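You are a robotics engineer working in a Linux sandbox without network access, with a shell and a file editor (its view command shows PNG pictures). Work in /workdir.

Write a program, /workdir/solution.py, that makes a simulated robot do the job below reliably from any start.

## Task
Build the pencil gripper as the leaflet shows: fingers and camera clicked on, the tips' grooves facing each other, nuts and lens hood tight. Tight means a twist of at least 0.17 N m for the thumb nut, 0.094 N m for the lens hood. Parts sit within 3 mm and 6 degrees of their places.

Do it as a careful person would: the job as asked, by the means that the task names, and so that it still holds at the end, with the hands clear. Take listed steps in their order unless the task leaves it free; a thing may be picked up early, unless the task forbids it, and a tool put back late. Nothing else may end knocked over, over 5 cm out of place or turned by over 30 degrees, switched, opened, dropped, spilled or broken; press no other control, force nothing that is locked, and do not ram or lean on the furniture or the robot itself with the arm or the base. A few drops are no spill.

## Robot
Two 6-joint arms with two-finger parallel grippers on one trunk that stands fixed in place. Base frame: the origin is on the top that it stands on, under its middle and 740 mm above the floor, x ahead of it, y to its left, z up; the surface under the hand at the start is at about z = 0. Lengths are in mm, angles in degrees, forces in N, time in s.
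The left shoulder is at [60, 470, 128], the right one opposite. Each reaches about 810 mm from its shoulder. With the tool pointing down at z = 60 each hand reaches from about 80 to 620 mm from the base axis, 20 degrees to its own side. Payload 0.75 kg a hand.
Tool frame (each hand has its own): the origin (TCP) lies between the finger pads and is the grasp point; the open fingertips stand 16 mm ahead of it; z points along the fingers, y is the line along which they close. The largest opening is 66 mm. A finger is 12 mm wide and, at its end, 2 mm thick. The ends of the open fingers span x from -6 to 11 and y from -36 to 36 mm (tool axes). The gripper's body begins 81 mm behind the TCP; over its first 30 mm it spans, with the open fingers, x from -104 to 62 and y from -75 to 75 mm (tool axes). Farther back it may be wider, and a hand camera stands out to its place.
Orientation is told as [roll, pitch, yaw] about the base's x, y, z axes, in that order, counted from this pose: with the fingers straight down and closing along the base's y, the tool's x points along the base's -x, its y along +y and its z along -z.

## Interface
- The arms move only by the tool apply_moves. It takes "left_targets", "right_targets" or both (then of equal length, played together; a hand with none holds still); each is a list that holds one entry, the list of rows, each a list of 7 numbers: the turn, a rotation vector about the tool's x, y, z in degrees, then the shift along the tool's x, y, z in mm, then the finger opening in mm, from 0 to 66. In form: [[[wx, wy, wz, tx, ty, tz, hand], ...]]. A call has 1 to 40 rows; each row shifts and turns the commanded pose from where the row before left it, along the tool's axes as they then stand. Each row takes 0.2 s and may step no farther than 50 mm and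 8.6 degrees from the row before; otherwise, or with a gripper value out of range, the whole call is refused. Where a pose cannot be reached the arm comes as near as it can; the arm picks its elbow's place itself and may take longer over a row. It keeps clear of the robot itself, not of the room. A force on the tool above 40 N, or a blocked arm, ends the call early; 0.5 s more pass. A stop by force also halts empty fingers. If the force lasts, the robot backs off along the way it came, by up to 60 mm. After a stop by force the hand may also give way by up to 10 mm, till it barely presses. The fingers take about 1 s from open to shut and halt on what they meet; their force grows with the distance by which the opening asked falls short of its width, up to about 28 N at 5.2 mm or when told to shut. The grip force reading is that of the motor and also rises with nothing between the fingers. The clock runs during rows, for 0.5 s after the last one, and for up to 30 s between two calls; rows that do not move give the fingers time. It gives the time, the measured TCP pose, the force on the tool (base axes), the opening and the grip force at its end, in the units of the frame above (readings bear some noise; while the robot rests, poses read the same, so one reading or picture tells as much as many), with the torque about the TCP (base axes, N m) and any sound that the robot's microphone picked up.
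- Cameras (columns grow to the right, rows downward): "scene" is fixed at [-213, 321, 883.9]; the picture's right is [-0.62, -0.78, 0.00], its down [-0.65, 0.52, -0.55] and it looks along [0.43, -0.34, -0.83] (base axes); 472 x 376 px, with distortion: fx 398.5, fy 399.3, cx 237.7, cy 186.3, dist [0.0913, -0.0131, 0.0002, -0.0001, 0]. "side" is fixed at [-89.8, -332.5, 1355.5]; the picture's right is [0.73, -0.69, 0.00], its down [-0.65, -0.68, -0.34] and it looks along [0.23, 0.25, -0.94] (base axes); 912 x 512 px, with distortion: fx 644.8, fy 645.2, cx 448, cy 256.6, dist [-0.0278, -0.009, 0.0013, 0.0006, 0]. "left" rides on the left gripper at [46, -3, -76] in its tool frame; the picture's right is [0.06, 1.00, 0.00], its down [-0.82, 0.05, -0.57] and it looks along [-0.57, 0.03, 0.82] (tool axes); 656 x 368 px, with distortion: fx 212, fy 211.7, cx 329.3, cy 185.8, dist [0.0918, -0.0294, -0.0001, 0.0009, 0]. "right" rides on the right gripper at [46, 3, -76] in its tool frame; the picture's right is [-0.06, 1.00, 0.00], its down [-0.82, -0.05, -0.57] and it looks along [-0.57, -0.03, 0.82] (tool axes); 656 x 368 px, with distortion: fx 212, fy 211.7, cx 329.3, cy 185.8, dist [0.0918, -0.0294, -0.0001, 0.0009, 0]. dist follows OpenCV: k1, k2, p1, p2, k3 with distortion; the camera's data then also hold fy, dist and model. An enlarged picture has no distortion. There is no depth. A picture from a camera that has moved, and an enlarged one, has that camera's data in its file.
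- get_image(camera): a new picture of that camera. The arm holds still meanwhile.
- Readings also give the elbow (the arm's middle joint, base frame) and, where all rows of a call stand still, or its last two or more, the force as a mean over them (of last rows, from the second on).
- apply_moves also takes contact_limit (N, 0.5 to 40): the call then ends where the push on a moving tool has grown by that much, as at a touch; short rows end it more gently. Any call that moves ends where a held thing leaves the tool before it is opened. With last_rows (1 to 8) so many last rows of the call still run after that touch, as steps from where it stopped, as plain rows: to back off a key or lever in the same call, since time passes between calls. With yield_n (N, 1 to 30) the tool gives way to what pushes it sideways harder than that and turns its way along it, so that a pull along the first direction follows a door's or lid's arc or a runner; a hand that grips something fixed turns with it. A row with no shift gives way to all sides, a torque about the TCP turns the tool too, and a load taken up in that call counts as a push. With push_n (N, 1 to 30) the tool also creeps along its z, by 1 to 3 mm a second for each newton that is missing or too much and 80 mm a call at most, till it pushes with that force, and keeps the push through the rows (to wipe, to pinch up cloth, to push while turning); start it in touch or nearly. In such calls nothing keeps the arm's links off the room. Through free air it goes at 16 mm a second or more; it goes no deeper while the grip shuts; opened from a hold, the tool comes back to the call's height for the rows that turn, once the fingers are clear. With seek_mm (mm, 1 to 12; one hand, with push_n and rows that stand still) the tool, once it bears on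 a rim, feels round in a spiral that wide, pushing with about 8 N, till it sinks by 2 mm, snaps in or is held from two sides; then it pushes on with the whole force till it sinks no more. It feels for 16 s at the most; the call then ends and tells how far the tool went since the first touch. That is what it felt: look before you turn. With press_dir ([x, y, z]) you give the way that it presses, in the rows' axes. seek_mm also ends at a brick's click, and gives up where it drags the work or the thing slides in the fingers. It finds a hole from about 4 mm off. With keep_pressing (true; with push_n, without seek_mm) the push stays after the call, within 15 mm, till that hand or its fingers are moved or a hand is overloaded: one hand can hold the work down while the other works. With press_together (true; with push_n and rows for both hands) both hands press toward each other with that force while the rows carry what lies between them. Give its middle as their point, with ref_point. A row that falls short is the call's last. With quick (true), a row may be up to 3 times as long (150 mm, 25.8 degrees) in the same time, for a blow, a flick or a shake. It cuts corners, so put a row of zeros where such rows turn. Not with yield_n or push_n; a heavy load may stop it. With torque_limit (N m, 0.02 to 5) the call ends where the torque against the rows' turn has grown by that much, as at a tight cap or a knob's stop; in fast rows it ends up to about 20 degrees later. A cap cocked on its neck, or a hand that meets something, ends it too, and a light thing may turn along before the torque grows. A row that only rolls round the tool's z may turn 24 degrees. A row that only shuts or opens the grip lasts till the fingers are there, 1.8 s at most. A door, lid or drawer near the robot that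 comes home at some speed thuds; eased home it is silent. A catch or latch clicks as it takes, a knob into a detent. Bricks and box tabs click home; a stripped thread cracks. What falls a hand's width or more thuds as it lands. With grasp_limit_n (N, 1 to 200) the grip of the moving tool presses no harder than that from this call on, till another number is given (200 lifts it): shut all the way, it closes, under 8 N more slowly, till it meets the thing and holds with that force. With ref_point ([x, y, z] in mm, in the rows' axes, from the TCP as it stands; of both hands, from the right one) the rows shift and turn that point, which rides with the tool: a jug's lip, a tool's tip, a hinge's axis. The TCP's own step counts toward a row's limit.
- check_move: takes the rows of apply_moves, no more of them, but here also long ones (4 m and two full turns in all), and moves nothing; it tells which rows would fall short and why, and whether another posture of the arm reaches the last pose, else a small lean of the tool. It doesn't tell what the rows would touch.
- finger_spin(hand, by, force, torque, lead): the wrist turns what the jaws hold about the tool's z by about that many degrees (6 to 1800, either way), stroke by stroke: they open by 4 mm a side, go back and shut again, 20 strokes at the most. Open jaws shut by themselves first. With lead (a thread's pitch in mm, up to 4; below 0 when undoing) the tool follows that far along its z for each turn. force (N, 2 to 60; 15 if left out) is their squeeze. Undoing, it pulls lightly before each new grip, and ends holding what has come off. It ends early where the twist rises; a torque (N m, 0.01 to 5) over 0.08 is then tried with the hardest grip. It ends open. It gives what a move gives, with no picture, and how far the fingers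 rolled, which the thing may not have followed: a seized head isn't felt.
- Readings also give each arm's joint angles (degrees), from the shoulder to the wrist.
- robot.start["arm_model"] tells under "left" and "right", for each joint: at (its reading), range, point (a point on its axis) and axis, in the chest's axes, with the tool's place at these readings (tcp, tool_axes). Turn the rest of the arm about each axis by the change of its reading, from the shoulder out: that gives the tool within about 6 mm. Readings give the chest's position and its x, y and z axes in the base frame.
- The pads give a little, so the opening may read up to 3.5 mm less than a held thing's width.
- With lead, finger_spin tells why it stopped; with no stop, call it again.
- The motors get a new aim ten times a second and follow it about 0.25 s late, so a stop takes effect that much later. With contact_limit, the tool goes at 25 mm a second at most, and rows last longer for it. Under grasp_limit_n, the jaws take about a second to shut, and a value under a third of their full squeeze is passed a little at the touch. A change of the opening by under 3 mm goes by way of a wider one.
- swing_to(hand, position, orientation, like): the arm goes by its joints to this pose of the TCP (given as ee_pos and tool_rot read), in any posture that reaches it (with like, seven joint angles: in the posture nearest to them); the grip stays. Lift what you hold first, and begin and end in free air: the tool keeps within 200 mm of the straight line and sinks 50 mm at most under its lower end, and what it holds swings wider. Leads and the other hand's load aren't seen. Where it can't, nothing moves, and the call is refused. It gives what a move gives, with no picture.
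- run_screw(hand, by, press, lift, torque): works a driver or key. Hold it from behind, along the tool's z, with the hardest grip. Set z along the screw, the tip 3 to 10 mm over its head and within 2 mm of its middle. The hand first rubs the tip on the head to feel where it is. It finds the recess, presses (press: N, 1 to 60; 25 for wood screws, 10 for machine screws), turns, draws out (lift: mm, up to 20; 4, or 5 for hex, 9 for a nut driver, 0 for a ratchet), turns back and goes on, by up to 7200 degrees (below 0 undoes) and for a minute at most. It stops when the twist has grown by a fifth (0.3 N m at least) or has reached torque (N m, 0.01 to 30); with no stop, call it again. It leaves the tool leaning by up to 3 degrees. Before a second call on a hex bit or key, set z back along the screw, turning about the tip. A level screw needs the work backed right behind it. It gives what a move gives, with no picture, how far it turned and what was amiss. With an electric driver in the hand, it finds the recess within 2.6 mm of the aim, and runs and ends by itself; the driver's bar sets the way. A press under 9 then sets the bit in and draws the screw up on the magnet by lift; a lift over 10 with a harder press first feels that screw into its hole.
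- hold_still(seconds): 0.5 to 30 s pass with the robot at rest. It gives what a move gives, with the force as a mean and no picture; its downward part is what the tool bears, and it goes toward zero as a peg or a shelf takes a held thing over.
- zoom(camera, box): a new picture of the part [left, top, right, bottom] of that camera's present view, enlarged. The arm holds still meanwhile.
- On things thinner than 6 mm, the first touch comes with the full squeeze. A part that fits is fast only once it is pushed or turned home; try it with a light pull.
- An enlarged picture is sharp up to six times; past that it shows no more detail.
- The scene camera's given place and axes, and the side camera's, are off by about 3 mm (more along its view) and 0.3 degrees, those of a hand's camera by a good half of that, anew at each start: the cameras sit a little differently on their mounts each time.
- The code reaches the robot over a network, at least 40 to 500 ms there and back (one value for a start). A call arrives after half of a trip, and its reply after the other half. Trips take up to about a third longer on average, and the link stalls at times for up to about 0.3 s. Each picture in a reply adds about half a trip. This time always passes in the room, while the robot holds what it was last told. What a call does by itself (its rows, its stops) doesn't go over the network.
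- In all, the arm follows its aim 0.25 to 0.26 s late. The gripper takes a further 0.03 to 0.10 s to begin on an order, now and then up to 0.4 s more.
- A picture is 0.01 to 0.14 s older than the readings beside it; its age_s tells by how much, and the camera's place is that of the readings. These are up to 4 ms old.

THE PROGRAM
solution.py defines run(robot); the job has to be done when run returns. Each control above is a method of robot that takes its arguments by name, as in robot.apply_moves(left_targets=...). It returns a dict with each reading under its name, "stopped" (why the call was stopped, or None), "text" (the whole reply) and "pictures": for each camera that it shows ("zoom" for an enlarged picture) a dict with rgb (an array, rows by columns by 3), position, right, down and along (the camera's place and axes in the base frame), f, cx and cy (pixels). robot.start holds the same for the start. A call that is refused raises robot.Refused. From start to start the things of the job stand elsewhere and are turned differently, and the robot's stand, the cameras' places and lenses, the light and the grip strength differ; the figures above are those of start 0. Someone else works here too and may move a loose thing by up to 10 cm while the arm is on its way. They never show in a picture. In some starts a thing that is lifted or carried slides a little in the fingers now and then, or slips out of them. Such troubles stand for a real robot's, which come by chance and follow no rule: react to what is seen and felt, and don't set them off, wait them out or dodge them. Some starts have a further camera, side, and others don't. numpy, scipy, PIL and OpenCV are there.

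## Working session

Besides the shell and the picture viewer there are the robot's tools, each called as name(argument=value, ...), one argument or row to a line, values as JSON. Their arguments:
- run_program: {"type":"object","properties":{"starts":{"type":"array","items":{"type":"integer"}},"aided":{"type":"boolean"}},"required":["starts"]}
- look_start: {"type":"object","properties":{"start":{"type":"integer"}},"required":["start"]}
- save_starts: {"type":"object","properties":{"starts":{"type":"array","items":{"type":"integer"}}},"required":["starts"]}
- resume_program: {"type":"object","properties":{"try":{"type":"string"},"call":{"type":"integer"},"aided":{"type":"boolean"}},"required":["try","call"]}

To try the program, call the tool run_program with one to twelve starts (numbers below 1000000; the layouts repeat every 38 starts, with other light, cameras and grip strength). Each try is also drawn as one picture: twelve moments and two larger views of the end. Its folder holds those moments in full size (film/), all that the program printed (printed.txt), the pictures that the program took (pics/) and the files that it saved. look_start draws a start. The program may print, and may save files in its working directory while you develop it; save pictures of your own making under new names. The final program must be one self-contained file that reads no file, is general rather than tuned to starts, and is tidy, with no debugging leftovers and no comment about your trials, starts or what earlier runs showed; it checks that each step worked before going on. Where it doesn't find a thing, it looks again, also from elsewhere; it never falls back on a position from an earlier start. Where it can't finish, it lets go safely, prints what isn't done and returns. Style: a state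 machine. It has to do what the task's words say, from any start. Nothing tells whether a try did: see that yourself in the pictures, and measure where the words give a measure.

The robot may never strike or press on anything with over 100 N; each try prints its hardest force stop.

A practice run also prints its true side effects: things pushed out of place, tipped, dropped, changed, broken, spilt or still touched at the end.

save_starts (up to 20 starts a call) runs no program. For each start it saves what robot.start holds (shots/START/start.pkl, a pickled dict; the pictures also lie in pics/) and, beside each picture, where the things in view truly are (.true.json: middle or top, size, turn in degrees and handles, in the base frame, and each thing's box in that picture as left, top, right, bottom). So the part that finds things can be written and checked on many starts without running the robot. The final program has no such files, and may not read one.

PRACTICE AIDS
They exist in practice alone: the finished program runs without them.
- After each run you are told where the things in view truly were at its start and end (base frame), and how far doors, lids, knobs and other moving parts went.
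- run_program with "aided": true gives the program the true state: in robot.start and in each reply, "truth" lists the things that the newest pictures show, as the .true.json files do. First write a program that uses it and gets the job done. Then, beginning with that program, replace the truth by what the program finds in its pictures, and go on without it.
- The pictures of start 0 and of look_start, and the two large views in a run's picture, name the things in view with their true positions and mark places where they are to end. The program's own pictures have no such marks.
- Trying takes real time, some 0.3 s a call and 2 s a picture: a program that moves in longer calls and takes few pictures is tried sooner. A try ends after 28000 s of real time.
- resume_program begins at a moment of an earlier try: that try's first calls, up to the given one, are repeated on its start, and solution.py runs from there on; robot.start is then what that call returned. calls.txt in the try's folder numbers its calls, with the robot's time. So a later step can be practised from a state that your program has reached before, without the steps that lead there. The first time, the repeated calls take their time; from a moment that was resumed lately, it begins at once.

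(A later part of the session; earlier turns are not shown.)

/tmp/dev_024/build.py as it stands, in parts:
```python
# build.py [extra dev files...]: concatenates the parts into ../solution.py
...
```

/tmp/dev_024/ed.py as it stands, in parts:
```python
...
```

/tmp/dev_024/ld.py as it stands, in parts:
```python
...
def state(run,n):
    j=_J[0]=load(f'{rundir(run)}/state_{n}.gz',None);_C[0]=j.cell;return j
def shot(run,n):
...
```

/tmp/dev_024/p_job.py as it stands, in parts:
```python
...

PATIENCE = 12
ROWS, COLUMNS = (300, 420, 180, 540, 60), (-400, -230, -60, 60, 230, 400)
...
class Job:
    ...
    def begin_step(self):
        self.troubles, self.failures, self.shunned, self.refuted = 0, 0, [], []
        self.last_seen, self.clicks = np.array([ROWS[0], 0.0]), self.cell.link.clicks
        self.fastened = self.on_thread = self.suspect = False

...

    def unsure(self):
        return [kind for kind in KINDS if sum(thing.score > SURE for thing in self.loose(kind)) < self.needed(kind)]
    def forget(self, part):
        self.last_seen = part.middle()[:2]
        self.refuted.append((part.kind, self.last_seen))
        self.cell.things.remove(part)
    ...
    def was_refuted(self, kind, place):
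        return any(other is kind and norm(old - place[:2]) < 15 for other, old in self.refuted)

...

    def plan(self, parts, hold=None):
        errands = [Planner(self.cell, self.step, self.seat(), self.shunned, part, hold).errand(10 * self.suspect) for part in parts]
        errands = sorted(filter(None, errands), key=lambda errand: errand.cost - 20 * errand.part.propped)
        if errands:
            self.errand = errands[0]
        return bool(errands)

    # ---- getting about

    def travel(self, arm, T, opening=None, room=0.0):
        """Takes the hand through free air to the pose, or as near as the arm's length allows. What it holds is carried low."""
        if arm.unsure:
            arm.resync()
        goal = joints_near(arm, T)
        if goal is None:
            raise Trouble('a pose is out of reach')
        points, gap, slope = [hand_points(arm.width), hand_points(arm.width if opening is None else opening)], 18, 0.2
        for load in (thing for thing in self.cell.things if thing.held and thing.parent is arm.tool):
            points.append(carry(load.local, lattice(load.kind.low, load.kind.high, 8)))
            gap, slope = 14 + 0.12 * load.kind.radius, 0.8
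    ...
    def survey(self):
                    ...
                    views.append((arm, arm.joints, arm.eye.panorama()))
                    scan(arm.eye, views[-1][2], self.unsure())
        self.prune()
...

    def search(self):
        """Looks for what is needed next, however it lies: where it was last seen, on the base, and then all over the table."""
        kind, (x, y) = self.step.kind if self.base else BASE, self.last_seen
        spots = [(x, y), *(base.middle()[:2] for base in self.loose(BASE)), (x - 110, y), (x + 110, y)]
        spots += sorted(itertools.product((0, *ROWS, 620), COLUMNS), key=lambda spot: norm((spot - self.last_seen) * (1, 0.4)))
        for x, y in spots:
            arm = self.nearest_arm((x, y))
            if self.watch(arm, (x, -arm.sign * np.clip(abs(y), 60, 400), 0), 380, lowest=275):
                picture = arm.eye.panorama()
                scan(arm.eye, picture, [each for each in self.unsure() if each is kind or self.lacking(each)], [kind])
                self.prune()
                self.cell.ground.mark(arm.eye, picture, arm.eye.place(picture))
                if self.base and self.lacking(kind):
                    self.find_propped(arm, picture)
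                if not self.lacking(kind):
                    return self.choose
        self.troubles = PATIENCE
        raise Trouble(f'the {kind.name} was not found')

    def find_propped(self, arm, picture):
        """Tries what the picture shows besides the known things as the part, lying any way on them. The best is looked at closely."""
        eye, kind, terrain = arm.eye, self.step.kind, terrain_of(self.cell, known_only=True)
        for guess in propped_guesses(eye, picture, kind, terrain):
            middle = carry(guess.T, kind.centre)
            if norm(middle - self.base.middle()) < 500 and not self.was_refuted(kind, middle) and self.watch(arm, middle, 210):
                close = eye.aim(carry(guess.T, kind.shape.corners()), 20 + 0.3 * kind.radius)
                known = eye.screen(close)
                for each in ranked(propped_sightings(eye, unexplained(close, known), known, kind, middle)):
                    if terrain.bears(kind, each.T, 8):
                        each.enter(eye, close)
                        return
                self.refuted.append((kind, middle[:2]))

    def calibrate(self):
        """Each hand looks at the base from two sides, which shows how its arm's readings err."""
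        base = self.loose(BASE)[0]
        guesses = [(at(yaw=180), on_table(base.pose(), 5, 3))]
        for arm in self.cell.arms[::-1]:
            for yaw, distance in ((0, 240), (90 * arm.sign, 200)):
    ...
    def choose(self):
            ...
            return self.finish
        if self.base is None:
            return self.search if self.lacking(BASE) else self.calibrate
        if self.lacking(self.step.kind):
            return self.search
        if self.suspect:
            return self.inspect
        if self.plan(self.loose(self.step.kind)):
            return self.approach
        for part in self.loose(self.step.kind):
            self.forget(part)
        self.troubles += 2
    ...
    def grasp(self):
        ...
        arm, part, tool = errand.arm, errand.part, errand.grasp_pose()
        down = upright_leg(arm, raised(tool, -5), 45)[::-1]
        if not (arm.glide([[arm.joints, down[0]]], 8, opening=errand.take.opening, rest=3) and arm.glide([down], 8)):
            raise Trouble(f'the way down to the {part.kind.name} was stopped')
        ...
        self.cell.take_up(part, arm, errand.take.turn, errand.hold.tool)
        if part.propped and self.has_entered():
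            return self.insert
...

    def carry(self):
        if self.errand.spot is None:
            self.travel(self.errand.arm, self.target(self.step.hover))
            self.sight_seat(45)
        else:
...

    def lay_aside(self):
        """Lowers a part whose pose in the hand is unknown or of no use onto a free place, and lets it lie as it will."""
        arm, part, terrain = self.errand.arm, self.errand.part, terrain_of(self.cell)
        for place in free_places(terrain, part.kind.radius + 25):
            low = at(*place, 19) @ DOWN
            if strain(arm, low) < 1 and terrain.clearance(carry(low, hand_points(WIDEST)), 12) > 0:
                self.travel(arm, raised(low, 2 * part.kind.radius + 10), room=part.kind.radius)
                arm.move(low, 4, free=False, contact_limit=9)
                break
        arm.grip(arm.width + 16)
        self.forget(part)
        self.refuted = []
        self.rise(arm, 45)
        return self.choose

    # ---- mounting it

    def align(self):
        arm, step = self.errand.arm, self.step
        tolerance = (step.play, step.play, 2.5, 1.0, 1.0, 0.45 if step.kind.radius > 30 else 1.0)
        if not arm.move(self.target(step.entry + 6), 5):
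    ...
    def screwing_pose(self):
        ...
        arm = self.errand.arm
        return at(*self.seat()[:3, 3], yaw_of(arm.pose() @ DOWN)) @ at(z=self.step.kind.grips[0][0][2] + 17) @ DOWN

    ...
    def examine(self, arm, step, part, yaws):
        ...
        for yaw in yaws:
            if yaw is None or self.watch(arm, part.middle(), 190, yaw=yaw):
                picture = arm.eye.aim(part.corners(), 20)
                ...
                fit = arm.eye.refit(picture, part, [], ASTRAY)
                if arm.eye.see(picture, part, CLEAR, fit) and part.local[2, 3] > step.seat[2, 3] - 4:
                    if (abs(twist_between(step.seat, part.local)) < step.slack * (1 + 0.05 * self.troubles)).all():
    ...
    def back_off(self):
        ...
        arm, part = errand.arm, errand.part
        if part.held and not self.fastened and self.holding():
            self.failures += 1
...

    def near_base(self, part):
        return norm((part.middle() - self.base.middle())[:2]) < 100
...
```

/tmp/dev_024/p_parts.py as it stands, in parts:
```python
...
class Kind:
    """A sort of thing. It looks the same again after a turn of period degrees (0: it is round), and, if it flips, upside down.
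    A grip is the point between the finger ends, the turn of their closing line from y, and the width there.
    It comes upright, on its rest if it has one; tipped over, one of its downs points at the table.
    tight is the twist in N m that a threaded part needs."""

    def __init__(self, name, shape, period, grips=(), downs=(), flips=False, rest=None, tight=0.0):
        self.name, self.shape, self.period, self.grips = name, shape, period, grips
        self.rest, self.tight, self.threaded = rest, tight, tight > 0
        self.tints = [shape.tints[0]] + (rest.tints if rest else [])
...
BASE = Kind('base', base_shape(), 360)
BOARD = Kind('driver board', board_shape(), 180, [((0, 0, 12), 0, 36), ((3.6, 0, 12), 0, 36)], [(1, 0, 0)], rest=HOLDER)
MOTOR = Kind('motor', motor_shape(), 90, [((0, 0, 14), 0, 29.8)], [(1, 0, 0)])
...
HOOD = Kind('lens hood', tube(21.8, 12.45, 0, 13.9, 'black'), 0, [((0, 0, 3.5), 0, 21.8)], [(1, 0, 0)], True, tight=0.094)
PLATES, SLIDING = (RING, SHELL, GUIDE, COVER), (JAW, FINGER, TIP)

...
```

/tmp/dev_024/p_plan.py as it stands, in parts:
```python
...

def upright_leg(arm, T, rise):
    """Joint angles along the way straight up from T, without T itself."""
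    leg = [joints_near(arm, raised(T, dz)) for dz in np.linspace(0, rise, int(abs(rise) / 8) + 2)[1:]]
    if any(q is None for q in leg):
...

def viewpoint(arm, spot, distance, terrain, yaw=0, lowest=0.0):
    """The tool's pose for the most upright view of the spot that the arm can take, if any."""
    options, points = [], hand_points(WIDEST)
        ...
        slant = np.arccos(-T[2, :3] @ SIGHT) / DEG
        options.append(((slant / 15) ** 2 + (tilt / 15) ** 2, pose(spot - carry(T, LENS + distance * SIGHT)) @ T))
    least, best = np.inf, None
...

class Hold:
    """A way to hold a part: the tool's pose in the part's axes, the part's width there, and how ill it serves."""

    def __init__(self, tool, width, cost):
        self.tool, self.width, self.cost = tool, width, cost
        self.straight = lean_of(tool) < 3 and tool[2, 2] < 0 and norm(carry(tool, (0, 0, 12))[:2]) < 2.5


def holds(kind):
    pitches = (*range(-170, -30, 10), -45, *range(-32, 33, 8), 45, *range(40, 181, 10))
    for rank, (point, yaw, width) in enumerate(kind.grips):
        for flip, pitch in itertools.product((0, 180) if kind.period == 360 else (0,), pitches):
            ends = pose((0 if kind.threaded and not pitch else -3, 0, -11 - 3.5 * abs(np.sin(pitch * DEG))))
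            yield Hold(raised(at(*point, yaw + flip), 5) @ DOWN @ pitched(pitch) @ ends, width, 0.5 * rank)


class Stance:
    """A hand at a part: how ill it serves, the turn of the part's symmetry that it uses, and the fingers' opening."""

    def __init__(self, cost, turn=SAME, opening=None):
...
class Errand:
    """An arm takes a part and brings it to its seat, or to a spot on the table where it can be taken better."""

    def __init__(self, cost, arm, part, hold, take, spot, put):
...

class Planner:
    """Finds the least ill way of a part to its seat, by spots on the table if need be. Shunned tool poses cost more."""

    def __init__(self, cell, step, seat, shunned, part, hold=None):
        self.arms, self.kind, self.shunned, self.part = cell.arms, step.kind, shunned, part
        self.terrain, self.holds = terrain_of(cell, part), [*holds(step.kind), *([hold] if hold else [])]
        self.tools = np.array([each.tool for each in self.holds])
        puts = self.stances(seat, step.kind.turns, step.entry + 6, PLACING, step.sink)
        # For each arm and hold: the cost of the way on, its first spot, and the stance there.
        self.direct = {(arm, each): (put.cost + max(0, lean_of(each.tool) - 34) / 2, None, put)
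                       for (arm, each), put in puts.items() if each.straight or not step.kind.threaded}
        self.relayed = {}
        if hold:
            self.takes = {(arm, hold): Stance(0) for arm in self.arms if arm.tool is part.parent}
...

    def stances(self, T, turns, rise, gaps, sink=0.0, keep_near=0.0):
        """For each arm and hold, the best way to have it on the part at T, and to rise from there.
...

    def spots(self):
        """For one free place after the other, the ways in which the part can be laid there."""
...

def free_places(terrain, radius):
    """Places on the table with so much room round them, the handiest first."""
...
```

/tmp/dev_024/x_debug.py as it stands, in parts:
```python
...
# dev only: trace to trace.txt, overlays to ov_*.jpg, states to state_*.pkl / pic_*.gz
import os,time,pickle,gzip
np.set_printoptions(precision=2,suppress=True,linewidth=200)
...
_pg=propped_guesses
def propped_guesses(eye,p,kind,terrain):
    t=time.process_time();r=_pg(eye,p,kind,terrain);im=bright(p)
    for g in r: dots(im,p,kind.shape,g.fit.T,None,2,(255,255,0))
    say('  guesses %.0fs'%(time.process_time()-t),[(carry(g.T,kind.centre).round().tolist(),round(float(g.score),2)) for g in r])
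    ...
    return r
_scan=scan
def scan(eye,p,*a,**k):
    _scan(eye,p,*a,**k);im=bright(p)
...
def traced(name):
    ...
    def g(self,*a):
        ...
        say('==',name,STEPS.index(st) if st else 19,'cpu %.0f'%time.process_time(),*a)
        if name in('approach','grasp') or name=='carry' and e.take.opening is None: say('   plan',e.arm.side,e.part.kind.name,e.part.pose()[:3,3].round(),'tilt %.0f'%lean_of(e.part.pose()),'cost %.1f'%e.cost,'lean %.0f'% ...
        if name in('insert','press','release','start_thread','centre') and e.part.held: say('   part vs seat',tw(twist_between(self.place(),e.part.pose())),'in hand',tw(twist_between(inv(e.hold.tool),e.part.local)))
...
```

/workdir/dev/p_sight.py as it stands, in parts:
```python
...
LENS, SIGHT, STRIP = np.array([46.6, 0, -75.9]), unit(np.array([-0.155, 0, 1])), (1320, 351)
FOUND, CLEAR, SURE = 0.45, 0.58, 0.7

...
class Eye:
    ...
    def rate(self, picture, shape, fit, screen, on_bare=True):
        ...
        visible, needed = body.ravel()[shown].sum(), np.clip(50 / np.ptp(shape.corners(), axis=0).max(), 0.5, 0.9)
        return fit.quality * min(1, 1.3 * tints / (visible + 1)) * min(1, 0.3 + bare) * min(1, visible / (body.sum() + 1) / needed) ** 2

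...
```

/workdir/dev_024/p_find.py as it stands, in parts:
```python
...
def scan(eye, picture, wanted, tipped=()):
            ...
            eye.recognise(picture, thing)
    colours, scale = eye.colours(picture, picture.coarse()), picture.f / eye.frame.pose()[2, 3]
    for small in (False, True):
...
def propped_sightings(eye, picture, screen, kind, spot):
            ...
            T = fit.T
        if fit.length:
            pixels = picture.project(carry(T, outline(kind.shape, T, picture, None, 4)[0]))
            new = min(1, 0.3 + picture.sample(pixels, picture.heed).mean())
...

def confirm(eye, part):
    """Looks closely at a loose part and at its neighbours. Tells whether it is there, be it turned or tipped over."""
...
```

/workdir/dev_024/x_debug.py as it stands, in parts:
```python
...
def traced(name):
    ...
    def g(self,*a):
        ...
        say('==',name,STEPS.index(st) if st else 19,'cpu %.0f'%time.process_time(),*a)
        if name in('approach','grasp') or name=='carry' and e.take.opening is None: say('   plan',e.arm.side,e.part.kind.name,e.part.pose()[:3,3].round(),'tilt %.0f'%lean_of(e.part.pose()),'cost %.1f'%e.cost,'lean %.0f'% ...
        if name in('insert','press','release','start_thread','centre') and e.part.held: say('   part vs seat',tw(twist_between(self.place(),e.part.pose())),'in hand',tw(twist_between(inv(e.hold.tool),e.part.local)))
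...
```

```bash
cd /workdir/dev; python - <<'E'
from ed import *
# ---------- parts
sub('p_parts.py','''    A grip is the point between the finger ends, the turn of their closing line from y, and the width there.
    It comes upright, on its rest if it has one; tipped over, one of its downs points at the table.
    tight is the twist in N m that a threaded part needs."""

    def __init__(self, name, shape, period, grips=(), downs=(), flips=False, rest=None, tight=0.0):
        self.name, self.shape, self.period, self.grips = name, shape, period, grips
''','''    A grip is a point between the pads, the axis along which they close, and the width there; rough grips only serve to lay it
    elsewhere. It comes upright, on its rest if it has one; tipped over, one of its downs points at the table.
    tight is the twist in N m that a threaded part needs."""

    def __init__(self, name, shape, period, grips=(), rough=(), downs=(), flips=False, rest=None, tight=0.0):
        self.name, self.shape, self.period, self.grips, self.rough = name, shape, period, grips, rough
''')
cut('p_parts.py',"BOARD = Kind(","PLATES, SLIDING",'''BOARD = Kind('driver board', board_shape(), 180, [(0, 0, 17, 'y', 36), (3.6, 0, 17, 'y', 36)], [(0, 0, 13, 'z', 26)],
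             [(1, 0, 0)], rest=HOLDER)
MOTOR = Kind('motor', motor_shape(), 90, [(0, 0, 19, 'y', 29.8)], [(0, 0, 28, 'z', 56)], [(1, 0, 0)])
RING = Kind('light ring', plate(0, 8, 'mint', [rect(76, 48.1)], 6.4), 180, [(0, 0, 7.4, 'y', 56)],
            [(x, 0, 7.4, 'y', 56) for x in (-35, 35)] + [(0, y, 7.4, 'y', 4) for y in (-26, 26)], flips=True)
SHELL = Kind('motor shell', plate(0, 24, 'black', [rect(76.1, 48.1)], 6.9), 180, [(0, 0, 15, 'y', 56)],
             [(x, 0, 18, 'y', 56) for x in (-35, 35)] + [(0, y, 12, 'z', 24) for y in (-24, 24)], [(1, 0, 0), (0, 1, 0)], True)
GUIDE = Kind('jaw guide', guide_shape(), 180, [(0, 0, 9, 'y', 56)],
             [(x, 0, 8, 'y', 56) for x in (-35, 35)] + [(0, y, 8, 'z', 16) for y in (-24, 24)], [(1, 0, 0), (0, 1, 0), (0, 0, 1)])
PINION = Kind('pinion', pinion_shape(), 30, [(0, 0, 8, 'y', 26.8)], [], [(1, 0, 0)], True)
JAW = Kind('toothed jaw', jaw_shape(), 360, [(-16, 2.1, 21, 'y', 9), (-16, 2.1, 21, 'x', 12), (-16, -0.2, 21, 'x', 12)],
           [(10, 1, 4.95, 'z', 9.9), (10, 0, 7, 'y', 13.1)], [(0, 1, 0), (0, -1, 0.1)])
COVER = Kind('slotted cover', plate(0, 6, 'metal', [rect(57.8, 10.6, 0, y) for y in (-19.1, 19.1)] + [disc(16.75)], 6.8, 0.3),
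             180, [(0, 0, 3.5, 'y', 56), (0, 0, 7.2, 'y', 56)], [(x, 0, 7.2, 'y', 56) for x in (-35, 35)], [(0, 0, -1)], True, STAND)
BEARING = Kind('ball bearing', tube(15.5, 7.15, 0, 9.5, 'metal', rounding=0.5) + tube(13.7, 9.65, 9.5, 9.55, 'red', foot=0)
               + tube(13.7, 9.65, -0.05, 0, 'red', top=0), 0, [(0, 0, 10, 'y', 15.5)], [(0, 0, 4.75, 'z', 9.6)], [(1, 0, 0)], True)
NUT = Kind('thumb nut', solid(prism(disc(13.7), 0, 12.15), 'brass') + tube(23.7, 6.6, 12.15, 24, 'brass'), 0,
           [(0, 0, 16, 'y', 23.7)], [(0, 0, 12, 'z', 24)], [(1, 0, 0), (0.93, 0, -0.38), (0, 0, 1)], tight=0.17)
FINGER = Kind('gripper finger', finger_shape(), 360,
              [(0, 10, 11, 'x', 18.75), (0, -8.95, 29, 'x', 8), (0, -8.95, 29, 'y', 12), (0, 0.5, 10, 'y', 34.7)],
              [(0, 10, 8.35, 'z', 16.7)], [(0.98, -0.17, 0.07), (-0.98, -0.17, 0.07), (0, 1, 0), (0, -1, 0), (0, 0.85, 0.53)])
TIP = Kind('grooved tip', tip_shape(), 360, [(0, 0, 15, 'y', 18.3), (0, 0, 12, 'x', 14.6), (0, 0, 24, 'x', 14.7)],
           [(2, 0, 15, 'z', 30)], [(1, 0, 0), (-1, 0, 0), (0, 1, 0), (0, -1, 0)])
POST = Kind('camera post', block(18.75, 18.75, 0, 40, 'orange', rounding=1.05) + solid(tenon(8.95, 8.95, 0, 0, 40, 49, 1.45, 2.2), 'orange'),
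            90, [(0, 0, 31, 'y', 18.75)], [(0, 0, 24.5, 'z', 49)], [(1, 0, 0)])
CAMERA = Kind('camera', solid(prism(rect(28.05, 28.05, corner=4.25), 0, 23.9), 'grey', rounding=0.25)
              + solid(pin(11.45, 0, 23.9, 30.7, 0.9, 1.2), 'black'), 90, [(0, 0, 16, 'y', 28)], [(0, 0, 15.35, 'z', 30.7)],
              [(1, 0, 0), (0.6, 0, 0.8), (0, 0, 1)])
HOOD = Kind('lens hood', tube(21.8, 12.45, 0, 13.9, 'black'), 0, [(0, 0, 8.5, 'y', 21.8)], [(0, 0, 6.95, 'z', 13.9)],
            [(1, 0, 0)], True, tight=0.094)
''')
# ---------- sight
sub('p_sight.py','return fit.quality * min(1, 1.3 * tints','return proof(picture, seen, screen) * min(1, 1.3 * tints')
sub('p_sight.py','FOUND, CLEAR, SURE = 0.45, 0.58, 0.7','PROVED, FOUND, CLEAR, SURE = 0.35, 0.45, 0.58, 0.7')
# ---------- find
cut('p_find.py','def scan(','    colours, scale = eye.colours','''def see_again(eye, picture):
    """Sees again the known things in the picture. Tells which of them should show well and don't."""
    missing = []
    for thing in sorted(eye.cell.lying(), key=lambda thing: -thing.kind.radius):
        share = eye.in_view(picture, thing)
        if share > 0.6 and eye.recognise(picture, thing) < 0.25 and share > 0.9:
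            missing.append(thing)
    return missing


def scan(eye, picture, wanted, tipped=()):
    """Adds things of the wanted kinds, of which some may have tipped over.
    A thing of a poor score gives way to a better reading of the same place."""
    cell = eye.cell
''')
cut('p_find.py','        if fit.length:\n            pixels','\n\ndef propped_guesses','''        yield Sighting(kind, camera @ T, fit, eye.rate(picture, kind.shape, fit, screen, False), None)
''')
sub('p_find.py','''def confirm(eye, part):''','''def study(eye, kind, T, terrain):
    """Looks closely where the kind seems to lie at T, and enters the best reading: on the table, or on other things."""
    picture, middle = eye.aim(carry(T, kind.shape.corners()), 20 + 0.3 * kind.radius), carry(T, kind.centre)
    see_again(eye, picture)
    screen, pixel = eye.screen(picture), picture.project(carry(inv(eye.place(picture)), middle))
    lying = ranked(each for lay in kind.lays for each in table_sightings(eye, picture, screen, kind, pixel, lay))
    propped = ranked(each for each in propped_sightings(eye, unexplained(picture, screen), screen, kind, middle)
                     if terrain.bears(kind, each.T, 8) and all(each.fit.quality > other.fit.quality + 0.05 for other in lying[:1]))
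    return any(each.enter(eye, picture) for each in ranked(lying[:1] + propped[:1])[:1])


def confirm(eye, part):''')
# ---------- plan
sub('p_plan.py','''def upright_leg(arm, T, rise):
    """Joint angles along the way straight up from T, without T itself."""
    leg = [joints_near(arm, raised(T, dz)) for dz in np.linspace(0, rise, int(abs(rise) / 8) + 2)[1:]]''',
'''def upright_leg(arm, T, rise, up=np.array([0, 0, 1])):
    """Joint angles along the way straight up from T, without T itself."""
    leg = [joints_near(arm, pose(dz * up) @ T) for dz in np.linspace(0, rise, int(abs(rise) / 8) + 2)[1:]]''')
sub('p_plan.py','''def viewpoint(arm, spot, distance, terrain, yaw=0, lowest=0.0):
    """The tool's pose for the most upright view of the spot that the arm can take, if any."""''','''def viewpoint(arm, spot, distance, terrain, yaw=0, lowest=0.0, oblique=0.0):
    """The tool's pose for a view of the spot that is as nearly so oblique as the arm can make it, if any."""''')
sub('p_plan.py','options.append(((slant / 15) ** 2 + (tilt / 15) ** 2,','options.append((((slant - oblique) / 15) ** 2 + (tilt / 15) ** 2 + (lean / 100) ** 2,')
cut('p_plan.py','class Hold:','class Stance:','''class Hold:
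    """A way to hold a part: the tool's pose in the part's axes, the part's width there, and how ill it serves."""

    def __init__(self, tool, width, cost, rough=False):
        self.tool, self.width, self.cost, self.rough = tool, width, cost, rough
        self.straight = not rough and lean_of(tool) < 3 and tool[2, 2] < 0 and norm(carry(tool, (0, 0, 12))[:2]) < 2.5


def holds(kind):
    axes = {'x': at(yaw=90), 'y': SAME, 'z': pose(turn=rot((90 * DEG, 0, 0)))}
    fine, coarse = (*range(-170, -30, 10), -45, *range(-32, 33, 8), 45, *range(40, 181, 10)), range(-180, 180, 15)
    for rank, (*point, axis, width) in enumerate([*kind.grips, *kind.rough]):
        rough = rank >= len(kind.grips)
        for flip, pitch in itertools.product((0, 180) if kind.period == 360 or axis == 'z' else (0,), coarse if rough else fine):
            ends = pose((0 if kind.threaded and not pitch else -3, 0, -11 - 3.5 * abs(np.sin(pitch * DEG))))
            yield Hold(pose(point) @ axes[axis] @ at(yaw=flip) @ DOWN @ pitched(pitch) @ ends, width, 3 if rough else 0.5 * rank, rough)


''')
sub('p_plan.py','''    """An arm takes a part and brings it to its seat, or to a spot on the table where it can be taken better."""''',
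'''    """An arm takes a part and brings it to its seat, or to a spot on the table where it can be taken better.
    With no stance to put it down in, it is just laid aside."""''')
cut('p_plan.py','class Planner:','    def stances(','''class Planner:
    """Finds the least ill ways to move a part, which may be in a hand already. Shunned tool poses cost more."""

    def __init__(self, cell, shunned, part, hold=None):
        self.arms, self.kind, self.shunned, self.part = cell.arms, part.kind, shunned, part
        self.terrain, self.holds = terrain_of(cell, part), [*holds(part.kind), *([hold] if hold else [])]
        self.tools = np.array([each.tool for each in self.holds])
        if hold:
            self.takes = {(arm, hold): Stance(0) for arm in self.arms if arm.tool is part.parent}
        else:
            self.takes = self.stances(part.pose(), part.kind.likes, 20, PICKING, keep_near=0.5)

''')
cut('p_plan.py','    def spots(self):','def free_places','''    def spots(self, room):
        """For one free place after the other, the ways in which the part can be laid there."""
        kind, upright = self.kind, any(hold.straight for _, hold in self.takes) and self.part.pose()[2, 2] > 0.9
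        lays = [at()] * (kind is not BOARD) + [lay for lay in kind.lays if not upright and lay[2, 2] < 0.9]
        for place in free_places(self.terrain, 0.8 * kind.radius + room):
            spots = [at(*place, 0, yaw) @ at(*-carry(lay, kind.centre)[:2]) @ lay
                     for lay in lays for yaw in range(0, 360 if lean_of(lay) > 1 else kind.period or 1, 30)]
            spots = [T for T in spots if self.terrain.clearance(carry(T, lattice(kind.low - 6, kind.high + 6, 12)) * (1, 1, 0), 12) >= 0]
            yield [(T, self.stances(T, kind.likes, 20, PICKING)) for T in spots]

    def best(self, *options):
        """The least ill errand. Each option tells, for an arm and a hold, the cost of the way on, its first spot and the stance there."""
        errands = [Errand(hold.cost + take.cost + ways[arm, hold][0], arm, self.part, hold, take, *ways[arm, hold][1:])
                   for ways in options for (arm, hold), take in self.takes.items() if (arm, hold) in ways]
        return min(errands, key=lambda errand: errand.cost, default=None)

    def to_seat(self, step, seat, detour):
        """The way to the seat, by spots on the table if need be; such a detour is worth so much."""
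        direct = {(arm, hold): (put.cost + max(0, lean_of(hold.tool) - 34) / 2, None, put)
                  for (arm, hold), put in self.stances(seat, self.kind.turns, step.entry + 6, PLACING, step.sink).items()
                  if hold.straight or not (hold.rough or self.kind.threaded)}
        if not self.takes or not direct:
            return None
        enough = (RELAY_COST + 0.7 + min(way[0] for way in direct.values())
                  + min(take.cost + hold.cost for (_, hold), take in self.takes.items()))
        at_once = {key: (cost + detour, *way) for key, (cost, *way) in direct.items()}
        relayed, known, more, none = {}, [], self.spots(0), (np.inf,)
        for tried in range(12):
            errand = self.best(at_once, relayed)
            if errand and errand.cost < enough + 0.4 * tried ** 2:
                break
            known += next(more, [])
            for spot, stances in 3 * known:
                rest = RELAY_COST + min((stance.cost + key[1].cost + min(direct.get(key, none)[0], relayed.get(key, none)[0])
                                         for key, stance in stances.items()), default=np.inf)
                for key, stance in stances.items():
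                    if stance.cost + rest < relayed.get(key, none)[0]:
                        relayed[key] = stance.cost + rest, spot, stance
        return self.best(at_once, relayed) or self.best(dict.fromkeys(self.takes, (100, None, None)))

    def out_of_the_way(self):
        for spots in itertools.islice(self.spots(25), 6 * bool(self.takes)):
            errand = self.best(*({key: (put.cost - 3 * spot[2, 2], spot, put) for key, put in puts.items()} for spot, puts in spots))
            if errand:
                return errand
        return None


''')
# ---------- job
sub('p_job.py','''        return any(other is kind and norm(old - place[:2]) < 15 for other, old in self.refuted)''',
'''        return sum(other is kind and norm(old - place[:2]) < 15 for other, old in self.refuted) >= DOUBTS''')
sub('p_job.py','PATIENCE = 12','PATIENCE, DOUBTS = 12, 3')
cut('p_job.py','    def plan(self','    # ---- getting about','''    def plan(self, parts, hold=None):
        """Makes the best errand for one of the parts the present one: to its seat if it is its turn, else out of the way."""
        errands = []
        for part in parts:
            planner = Planner(self.cell, self.shunned, part, hold)
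            errands.append(planner.to_seat(self.step, self.seat(), 10 * self.suspect) if part.kind is self.step.kind else planner.out_of_the_way())
        errands = sorted(filter(None, errands), key=lambda errand: errand.cost - 20 * errand.part.propped)
        if errands:
            self.errand = errands[0]
        return bool(errands)

    def neighbours(self, parts):
        """The loose parts that may be in the fingers' way to these, the nearest first."""
        gaps = {thing: min(cdist(thing.corners()[:, :2], lattice(part.kind.low, part.kind.high, 8) @ part.pose()[:2, :3].T + part.pose()[:2, 3]).min()
                           for part in parts)
                for thing in self.cell.lying() if thing not in parts and thing is not self.base and not thing.resting}
        return sorted((thing for thing in gaps if gaps[thing] < 45), key=gaps.get)

''')
sub('p_job.py','''                    scan(arm.eye, views[-1][2], self.unsure())''','''                    see_again(arm.eye, views[-1][2])
                    scan(arm.eye, views[-1][2], self.unsure())''')
cut('p_job.py','    def search(self):','    def calibrate(self):','''    def search(self):
        """Looks for what is needed next, however it lies: where it was last seen, on the base, and then all over the table."""
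        kind, (x, y) = self.step.kind if self.base else BASE, self.last_seen
        spots = [(x, y), *(base.middle()[:2] for base in self.loose(BASE)), (x - 110, y), (x + 110, y)]
        spots += sorted(itertools.product((0, *ROWS, 620), COLUMNS), key=lambda spot: norm((spot - self.last_seen) * (1, 0.4)))
        for x, y in spots:
            arm = self.nearest_arm((x, y))
            if self.watch(arm, (x, -arm.sign * np.clip(abs(y), 60, 400), 0), 380, lowest=275):
                picture = arm.eye.panorama()
                moved = [thing for thing in see_again(arm.eye, picture) if thing is not self.base]
                for thing in moved:
                    thing.score = min(thing.score, CLEAR)
                tipped = [kind, *(thing.kind for thing in moved)]
                scan(arm.eye, picture, [each for each in KINDS if each in tipped or self.lacking(each)], tipped)
                self.prune()
                self.cell.ground.mark(arm.eye, picture, arm.eye.place(picture))
                if self.base and kind in self.unsure():
                    self.look_closer(arm, picture)
                if not self.lacking(kind):
                    return self.choose
        self.troubles, self.refuted = self.troubles + PATIENCE // 2, []
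        raise Trouble(f'the {kind.name} was not found')

    def look_closer(self, arm, picture):
        """Studies the doubtful sightings of the part, and the places where it may be lying on other things."""
        eye, kind = arm.eye, self.step.kind
        doubtful = [thing for thing in self.loose(kind) if thing.score <= SURE and eye.in_view(picture, thing) > 0]
        self.cell.things = [thing for thing in self.cell.things if thing not in doubtful]
        terrain = terrain_of(self.cell, known_only=True)
        guesses = [(thing.score, thing.pose()) for thing in doubtful]
        guesses += [(each.score, each.T) for each in propped_guesses(eye, picture, kind, terrain)]
        for _, T in sorted(guesses, key=lambda guess: -guess[0]):
            middle = carry(T, kind.centre)
            if (self.lacking(kind) and norm(middle - self.base.middle()) < 520 and not self.was_refuted(kind, middle)
                    and self.watch(arm, middle, 210) and not study(eye, kind, T, terrain)):
                self.refuted += [(kind, middle[:2])] * DOUBTS

''')
sub('p_job.py','''        if self.plan(self.loose(self.step.kind)):
            return self.approach
        for part in self.loose(self.step.kind):
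            self.forget(part)''','''        parts = self.loose(self.step.kind)
        if self.plan(parts) or any(self.plan([thing]) for thing in self.neighbours(parts)):
            return self.approach
        for part in parts:
            self.forget(part)''')
sub('p_job.py','''        down = upright_leg(arm, raised(tool, -5), 45)[::-1]
''','''        along_pads = unit(np.cross(tool[:3, 1], np.cross((0, 0, 1), tool[:3, 1])))
        down = upright_leg(arm, pose(-5 * along_pads) @ tool, 45, along_pads)[::-1]
''')
sub('p_job.py','''        if part.propped and self.has_entered():''','''        if part.propped and part.kind is self.step.kind and self.has_entered():''')
sub('p_job.py','''    def carry(self):
        if self.errand.spot is None:''','''    def carry(self):
        if self.errand.put is None:
            return self.lay_aside
        if self.errand.spot is None:''')
cut('p_job.py','    def lay_aside(self):','    # ---- mounting it','''    def lay_aside(self):
        """Lowers a part whose pose in the hand is unknown or of no use onto a free place, leaning so that it
        rather comes to lie upright, and lets it lie as it will."""
        arm, part, terrain = self.errand.arm, self.errand.part, terrain_of(self.cell)
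        roll = max((0, 35, -35), key=lambda roll: (DOWN[:3, :3] @ rot((roll * DEG, 0, 0)) @ part.local[:3, 2])[2] - abs(roll) / 90)
        tool = DOWN @ pose(turn=rot((roll * DEG, 0, 0)))
        depth = -min(carry(tool @ part.local, part.kind.shape.corners())[:, 2].min() + 2, carry(tool, hand_points(WIDEST))[:, 2].min() - 3)
        for place in free_places(terrain, part.kind.radius + 25):
            low = at(*place, depth) @ tool
            if strain(arm, low) < 1 and terrain.clearance(carry(low, hand_points(WIDEST)), 12) > 0:
                self.travel(arm, raised(low, part.kind.radius + 15), room=part.kind.radius)
                arm.move(low, 4, free=False, contact_limit=9)
                break
        arm.grip(arm.width + 16)
        self.forget(part)
        self.refuted = []
        self.rise(arm, 45)
        return self.choose

''')
sub('p_job.py','at(z=self.step.kind.grips[0][0][2] + 17)','at(z=self.step.kind.grips[0][2] + 12)')
sub('p_job.py','self.watch(arm, part.middle(), 190, yaw=yaw):','self.watch(arm, part.middle(), 190, yaw=yaw, oblique=20):')
sub('p_job.py','''                if arm.eye.see(picture, part, CLEAR, fit) and part.local[2, 3] > step.seat[2, 3] - 4:''',
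'''                proved = proof(picture, part.shape().placed(fit.T), arm.eye.screen(picture, [part])) > PROVED
                if proved and arm.eye.see(picture, part, 0.5, fit) and part.local[2, 3] > step.seat[2, 3] - 4:''')
cut('p_job.py','''        if part.held and not self.fastened and self.holding():''','    def near_base(self','''        at_seat = errand.spot is None and errand.put is not None and self.near_base(part)
        if part.held and not self.fastened and self.holding():
            self.failures += 1
            self.rise(arm, np.clip(self.step.hover - self.height(), 10, 90) if at_seat else 15)
            if self.troubles > PATIENCE or self.failures % 4 == 0:
                return self.lay_aside
            if self.failures % 4 == 3 and at_seat:
                self.suspect = True
                self.shunned.append((arm, self.target(0)))
                return self.rethink
            return self.review
        if part.held and at_seat:
            self.suspect = not self.fastened
            self.leave_in_seat()
        elif part.parent is not self.base and part in self.cell.things:
            self.forget(part)
        arm.grip(max(arm.opening or arm.width + 6, errand.hold.width + 5))
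        self.rise(arm, 45)
        return self.verify if part.parent is self.base and part in self.cell.things and self.troubles <= PATIENCE else self.choose

''')
sub('x_debug.py','''_scan=scan''','''_study=study
def study(eye,kind,T,terrain):
    r=_study(eye,kind,T,terrain)
    if not r: p=_P[0];draw(p,kind.shape,inv(eye.place(p))@T,None,'none'+kind.name.split()[-1]);say('  STUDY none',carry(T,kind.centre).round())
    return r
_proof=proof
def proof(*a):
    r=_proof(*a)
    if sys._getframe(1).f_code.co_name=='examine': say('  proof %.2f'%r)
    return r
_scan=scan''')
sub('x_debug.py','import os,time','import os,sys,time')
sub('x_debug.py',"e.take.opening,e.put.opening,","e.take.opening,e.put and e.put.opening,'ROUGH'*e.hold.rough,")
E
cat tplan.py tfind.py tjob.py
```

```text
# tplan.py LAYOUT [kind words]: can each part, lying every way, be brought to its seat?
import sys;sys.path.insert(0,'/workdir/dev')
from tjob import *
S=int(sys.argv[1]);rng=np.random.default_rng(S)
R=Fake(S);j=R.job=Job(R);c=j.cell;L=pickle.load(open(f'/workdir/dev/layouts/{S}.pkl','rb'))
for name,T in L['things']:
    t=c.add(KN[name],T,spread(.1,.1));t.score=.9;t.resting=t.kind.rest is not None
c.ground.seen,c.ground.bare=L['seen'],L['bare'];c.ground.rebuild();j.base=j.loose(BASE)[0];done=set()
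for st in STEPS:
    k=st.kind;part=j.loose(k)[0];home=part.pose();part.resting=False
    if k not in done and (len(sys.argv)<3 or any(w in k.name for w in sys.argv[2:])):
        done.add(k);ter=terrain_of(c,part);P=list(free_places(ter,k.radius+10));out=[];t0=time.process_time()
        for n,lay in enumerate(k.lays[1:]):
            res=[]
            for i in range(4):
                p=P[rng.integers(len(P))];part.local=at(*p,0,rng.uniform(0,360))@at(*-carry(lay,k.centre)[:2])@lay
                hops=0;first=None
                while hops<5:
                    if not j.plan([part]): hops=-1;break
                    e=j.errand;first=first or e.cost;hops+=1
                    if e.spot is None: break
                    part.local=e.spot@e.put.turn
                res.append(f'X{p.round()}' if hops<0 else f'{hops}:{first:.0f}/{lean_of(e.hold.tool):.0f}')
            out.append(f'[{n+1}] '+' '.join(res))
        print(S,'%-8s %3.0fs'%(k.name.split()[-1],time.process_time()-t0),' | '.join(out),flush=True)
    part.put_down(j.base,st.seat,SEATED);j.mounted[st]=part
from replay import *
import p_find
ALL=[BASE]+list(dict.fromkeys(s.kind for s in STEPS))
sel=[int(x) for x in sys.argv[1:] if x.isdigit()]
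for f in recs():
    S=int(f.split('start')[1].split('/')[0])
    if sel and S not in sel: continue
    t0=time.process_time();ims=[];views=[]
    for job,n,a,p in panoramas(f,[2,1,3,0,4,7,6,8,5,9]):
        c=job.cell;scan(a.eye,p,job.unsure());ims.append((n,overlay(p,a.eye,c.things)));views.append((a,a.joints,p))
    cv2.imwrite(f'/tmp/f_{S}.jpg',np.vstack([np.hstack([dict(ims)[i+5],dict(ims)[i]]) for i in range(4,-1,-1)])[...,::-1])
    G=c.ground;job.prune()
    for a,q,p in views: G.mark(a.eye,p,a.pose_at(q)@a.camera.local@p.turn)
    job.prune();pickle.dump(dict(things=[(t.kind.name,t.pose()) for t in c.lying()],seen=G.seen,bare=G.bare),open(f'/workdir/dev/layouts/{S}.pkl','wb'))
    im=np.dstack([np.minimum(G.height*3,255),G.bare*90,G.seen*90]).astype(np.uint8);im=cv2.resize(im,None,fx=2,fy=2,interpolation=0)
    for t in c.things: cv2.polylines(im,[((cv2.convexHull(carry(t.pose(),t.shape().corners())[:,:2].astype(np.float32))[:,0]-G.CORNER)/2)[:,::-1].astype(np.int32)],True,(255,255,255))
    cv2.imwrite(f'/tmp/g_{S}.png',im[::-1,::-1][70:480,140:-140,::-1])
    out=[];left=c.lying();worst=1;errs=[]
    for t in job.truth:
        k=KN[t['name']];T=true_pose(t);m=[x for x in left if x.kind is k and norm(x.pose()[:3,3]-T[:3,3])<25]
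        if not m: out.append(f"MISSED {k.name} {t['centre']}");continue
        left.remove(m[0]);worst=min(worst,m[0].score);errs.append(norm(m[0].pose()[:3,3]-T[:3,3]))
        dy=wrap(yaw_of(m[0].pose())-t['yaw'],k.period) if k.period else 0
        if abs(dy)>6: out.append(f'YAW {k.name} {dy:.0f}')
    for k in (BASE,FINGER,CAMERA,HOOD):
        m=sorted([x for x in left if x.kind is k],key=lambda x:-x.score)
        if not m: out.append('MISSED '+k.name);continue
        left.remove(m[0]);out.append(f'{k.name.split()[-1]} {m[0].score:.2f}'+(f' {m[0].pose()[:2,3].round()} {yaw_of(m[0].pose()):.1f}' if k is BASE else ''))
    out+=[f'EXTRA {x.kind.name} {x.pose()[:2,3].round()} {x.score:.2f}' for x in left]
    print(S,'%.0fs worst %.2f err %.1f'%(time.process_time()-t0,worst,max(errs)),'; '.join(out),flush=True)
# blind kinematic dry run of the whole job on a saved start: truth + guessed extras, no vision
import sys,pickle,os,json,time,io,contextlib
os.makedirs('/tmp/fake',exist_ok=True);os.chdir('/tmp/fake');sys.path.insert(0,'/workdir/dev')
ns={};exec(compile(open('/workdir/solution.py').read(),'solution.py','exec'),ns);globals().update(ns)
KN={k.name:k for k in KINDS};KN.update({'gripper motor':MOTOR,'wrist camera':CAMERA})
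class Fake:
    class Refused(Exception): pass
    def __init__(s,S):
        s.start=pickle.load(open(f'/workdir/shots/{S}/start.pkl','rb'));s.r={k:v for k,v in s.start.items() if k!='pictures'};s.r['stopped']=None;s.r['text']='';s.n=0;s.t=0
        s.T={a:at(60,-470*g,128.2)@linkage(g,np.delete(s.r[a+'_joint angles'],2))[0] for a,g in(('left',-1),('right',1))}
    def out(s):
        for a,g in(('left',-1),('right',1)):
            q=solve_joints(g,inv(at(60,-470*g,128.2))@s.T[a]);q=q-JOINT_LAG.mean(0)*0;T=at(60,-470*g,128.2)@linkage(g,q)[0]
            s.r[a+'_joint angles']=np.insert(q,2,0);s.r[a+'_ee_pos']=T[:3,3];s.r[a+'_tool_rot']=Rotation.from_matrix((T@DOWN)[:3,:3]).as_euler('xyz',degrees=True);s.r[a+'_mean force']=[0,0,0]
            s.r[a+'_wrist_torque']=[0,0,.4 if 'torque_limit' not in s.k else .05]
        s.r['text']='heard: snap';s.n+=1
        return dict(s.r)
    def apply_moves(s,**k):
        s.k=k
        for a in s.T:
            for row in k.get(a+'_targets',[[]])[0]:
                assert norm(np.array(row[:2]))<8.6 and norm(np.array(row[3:6]))<50;s.t+=.2
                s.T[a]=twisted(s.T[a],np.r_[row[3:6],np.array(row[:3])*DEG]);s.r[a+'_gripper_width']=row[6] or s.job.errand.hold.width-1
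        s.r['stopped']='torque' if 'torque_limit' in k and getattr(s.job,'turned',0)>600 else None
        return s.out()
    def swing_to(s,**k): s.k=k;return s.out()
    def check_move(s,**k): return {'text':''}
    def zoom(s,camera,box): return {'text':'','pictures':{'zoom':s.start['pictures'][camera]}}
    def get_image(s,camera): return {'text':'','pictures':{camera:s.start['pictures'][camera]}}
JOINT_LAG[:]=0;LAG_RANGE[:]=0
Eye.see=lambda *a,**k:True;Eye.refit=lambda *a:None;Eye.aim=lambda *a:None;ns['confirm']=lambda *a:True
def main(S,edit=None):
    R=Fake(S);j=R.job=Job(R);c=j.cell;L=pickle.load(open(f'/workdir/dev/layouts/{S}.pkl','rb'))
    for name,T in L['things']:
        t=c.add(KN[name],T,spread(.1,.1));t.score=.9;t.resting=t.kind.rest is not None
    c.ground.seen,c.ground.bare=L['seen'],L['bare'];c.ground.rebuild();j.survey=j.choose
    if edit: edit(j)
    log=[];g=j.grasp
    def grasp():
        e=j.errand;log.append(f"{e.arm.side[0]}:{e.part.kind.name.split()[-1]}({e.cost:.0f},{lean_of(e.hold.tool):.0f})"+('' if e.spot is None else f'>{e.spot[:2,3].round()}{np.degrees(np.arccos(np.clip(e.spot[2,2],-1,1))):.0f}'));return g()
    j.grasp=grasp;t=time.process_time();b=io.StringIO()
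    with contextlib.redirect_stdout(b): j.run()
    print(S,'%.0fs cpu %d calls'%(time.process_time()-t,R.n),' '.join(log),'|',b.getvalue().replace('\n','; '),flush=True)
if __name__=='__main__':
    for S in sys.argv[1:]: main(int(S))
```

```bash
cd /workdir/dev; python - <<'E'
from ed import *
cut('p_job.py','        gaps = {thing: min(cdist','        return sorted((thing for thing in gaps','''        points = np.concatenate([carry(part.pose(), lattice(part.kind.low, part.kind.high, 8)) for part in parts])
        gaps = {thing: cdist(thing.corners()[:, :2], points[:, :2]).min()
                for thing in self.cell.lying() if thing not in parts and thing is not self.base and not thing.resting}
''')
sub('p_job.py','''        self.last_seen, self.clicks = np.array([ROWS[0], 0.0]), self.cell.link.clicks''','''        self.lost, self.last_seen, self.clicks = None, np.array([ROWS[0], 0.0]), self.cell.link.clicks''')
sub('p_job.py','''    def unsure(self):''','''    def wanted(self):
        """The kind that has to be found before the job goes on, if any."""
        return next((kind for kind in (BASE, self.lost, self.step.kind) if kind and self.lacking(kind)), None)

    def unsure(self):''')
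sub('p_job.py','''        self.last_seen = part.middle()[:2]
''','''        self.lost, self.last_seen = part.kind, part.middle()[:2]
''')
sub('p_job.py','kind, (x, y) = self.step.kind if self.base else BASE, self.last_seen','kind, (x, y) = self.wanted(), self.last_seen')
sub('p_job.py','''                    self.look_closer(arm, picture)''','''                    self.look_closer(arm, picture, kind)''')
sub('p_job.py','''    def look_closer(self, arm, picture):''','''    def look_closer(self, arm, picture, kind):''')
sub('p_job.py','''        eye, kind = arm.eye, self.step.kind
        doubtful = [thing for thing in self.loose(kind) if thing.score <= SURE and eye.in_view(picture, thing) > 0]''','''        doubtful = [thing for thing in self.loose(kind) if thing.score <= SURE and arm.eye.in_view(picture, thing) > 0]''')
sub('p_job.py','in propped_guesses(eye, picture, kind, terrain)]','in propped_guesses(arm.eye, picture, kind, terrain)]')
sub('p_job.py','not study(eye, kind, T, terrain)','not study(arm.eye, kind, T, terrain)')
sub('p_job.py','self.troubles, self.refuted = self.troubles + PATIENCE // 2, []','self.troubles, self.refuted, self.lost = self.troubles + PATIENCE // 2, [], None')
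sub('p_job.py','''        if self.base is None:
            return self.search if self.lacking(BASE) else self.calibrate
        if self.lacking(self.step.kind):
            return self.search
''','''        if self.base is None and not self.lacking(BASE):
            return self.calibrate
        if self.wanted():
            return self.search
''')
sub('tfind.py','c=job.cell;scan(','c=job.cell;see_again(a.eye,p);scan(')
sub('tplan.py','if e.spot is None: break','if e.put is None: hops=9;break\n                    if e.spot is None: break')
E
python build.py x_debug; cat > /tmp/t2.py <<'E'
exec(open('/workdir/dev/ld.py').read())
def rep(j):
    j.lost=None;t=time.process_time();r=j.choose();e=j.errand
    print(r.__name__,e.part.kind.name,e.arm.side,'cost %.1f'%e.cost,'rough',e.hold.rough,'w',e.hold.width,'lean %.0f'%lean_of(e.hold.tool),'spot',None if e.spot is None else (e.spot[:3,3].round(),e.spot[2,:3].round(1)),'%.1fs'%(time.process_time()-t));return e
for run,n in (('024_start14',97),('024_start16',331)):
    fs=[f for f in glob.glob(rundir(run)+f'/state_{n}.gz')];j=state(run,n);j.troubles=0;k=j.step.kind
    if j.lacking(k):
        j,eye,p=shot(run,n);j.troubles=0;j.refuted=[];see_again(eye,p);scan(eye,p,[k],[k]);j.prune()
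    for i in range(6):
        e=rep(j)
        if e.spot is None: break
        e.part.local=e.spot@e.put.turn
# study on stored close pictures
for run,ns in (('024_start13',None),('024_start14',None),('024_start15',None),('024_start16',None)):
    for f in sorted(glob.glob(rundir(run)+'/pic_*.gz'),key=lambda f:int(f.split('_')[-1][:-3])):
        n=int(f.split('_')[-1][:-3]);j,eye,q,_,stn=load(f,None)
        if stn!='search' or n>230: continue
        j,eye,p=shot(run,n);k=j.step.kind;ter=terrain_of(j.cell,known_only=True);t=time.process_time()
        if p.size[0]==STRIP[0]:
            for th in j.loose(k): j.cell.things.remove(th)
            g=propped_guesses(eye,p,k,ter);print(run[-2:],n,k.name,'pan',[(carry(x.T,k.centre).round().tolist(),round(x.score,2)) for x in g],'%.0fs'%(time.process_time()-t),flush=True)
E
python /tmp/t2.py
```

```text
2536 lines
g driver board left cost 14.7 rough True w 26 lean 90 spot (array([134.,  36.,   3.]), array([-1.,  0.,  0.])) 1.6s
g driver board right cost 8.6 rough False w 36 lean 40 spot None 1.0s
g jaw guide left cost 24.5 rough True w 56 lean 15 spot (array([115., 125.,  16.]), array([-0.,  0., -1.])) 3.4s
g jaw guide right cost 15.5 rough False w 56 lean 40 spot (array([233.,  96.,  55.]), array([-1.,  0.,  0.])) 2.6s
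g jaw guide left cost 8.0 rough False w 56 lean 40 spot None 2.2s
13 147 light ring pan [([347.0, 58.0, 4.0], np.float64(0.52))] 6s
13 152 light ring pan [([344.0, 54.0, 19.0], np.float64(0.86)), ([357.0, 73.0, 51.0], np.float64(0.47))] 6s
13 159 light ring pan [([346.0, 55.0, 17.0], np.float64(0.89))] 7s
13 164 light ring pan [] 6s
13 168 light ring pan [] 2s
13 172 light ring pan [([345.0, 54.0, 19.0], np.float64(0.86)), ([353.0, 79.0, 49.0], np.float64(0.46))] 7s
13 177 light ring pan [([346.0, 54.0, 18.0], np.float64(0.88))] 5s
13 184 light ring pan [] 2s
13 188 light ring pan [([345.0, 53.0, 18.0], np.float64(0.85)), ([339.0, 75.0, 55.0], np.float64(0.47))] 7s
13 195 light ring pan [([376.0, 25.0, 59.0], np.float64(0.52)), ([362.0, 58.0, 38.0], np.float64(0.37))] 3s
13 204 light ring pan [] 2s
13 211 light ring pan [([346.0, 56.0, 17.0], np.float64(0.87))] 4s
13 215 light ring pan [] 2s
13 220 light ring pan [] 3s
13 224 light ring pan [] 2s
13 228 light ring pan [] 7s
14 85 driver board pan [] 4s
14 89 driver board pan [] 3s
14 93 driver board pan [] 3s
14 97 driver board pan [([411.0, 59.0, 4.0], np.float64(0.72)), ([461.0, -198.0, -0.0], np.float64(0.33)), ([339.0, 87.0, 12.0], np.float64(0.31))] 4s
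14 101 driver board pan [([411.0, 59.0, 5.0], np.float64(0.68)), ([457.0, -188.0, 10.0], np.float64(0.37))] 4s
14 108 driver board pan [] 4s
14 112 driver board pan [] 5s
14 120 driver board pan [] 3s
14 124 driver board pan [([411.0, 59.0, 4.0], np.float64(0.72)), ([454.0, -184.0, 11.0], np.float64(0.37))] 4s
14 128 driver board pan [([410.0, 59.0, 5.0], np.float64(0.69)), ([456.0, -189.0, 10.0], np.float64(0.31))] 4s
14 134 driver board pan [] 4s
14 138 driver board pan [] 6s
14 142 driver board pan [] 3s
14 146 driver board pan [([411.0, 59.0, 5.0], np.float64(0.73)), ([468.0, 211.0, 29.0], np.float64(0.32)), ([459.0, -194.0, 6.0], np.float64(0.32))] 4s
14 150 driver board pan [([410.0, 59.0, 4.0], np.float64(0.7)), ([456.0, -189.0, 8.0], np.float64(0.31))] 3s
15 124 light ring pan [([112.0, 70.0, 40.0], np.float64(0.46))] 3s
15 178 motor shell pan [([155.0, 447.0, 40.0], np.float64(0.31))] 3s
15 182 motor shell pan [] 5s
15 188 motor shell pan [] 3s
15 194 motor shell pan [] 3s
15 202 motor shell pan [] 4s
16 186 motor shell pan [([194.0, -73.0, 57.0], np.float64(0.35))] 5s
16 199 motor shell pan [] 6s
16 214 motor shell pan [] 6s
16 218 motor shell pan [] 3s
16 222 motor shell pan [([178.0, -75.0, 18.0], np.float64(0.8)), ([191.0, -79.0, 78.0], np.float64(0.31)), ([178.0, -80.0, 50.0], np.float64(0.31))] 3s
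```

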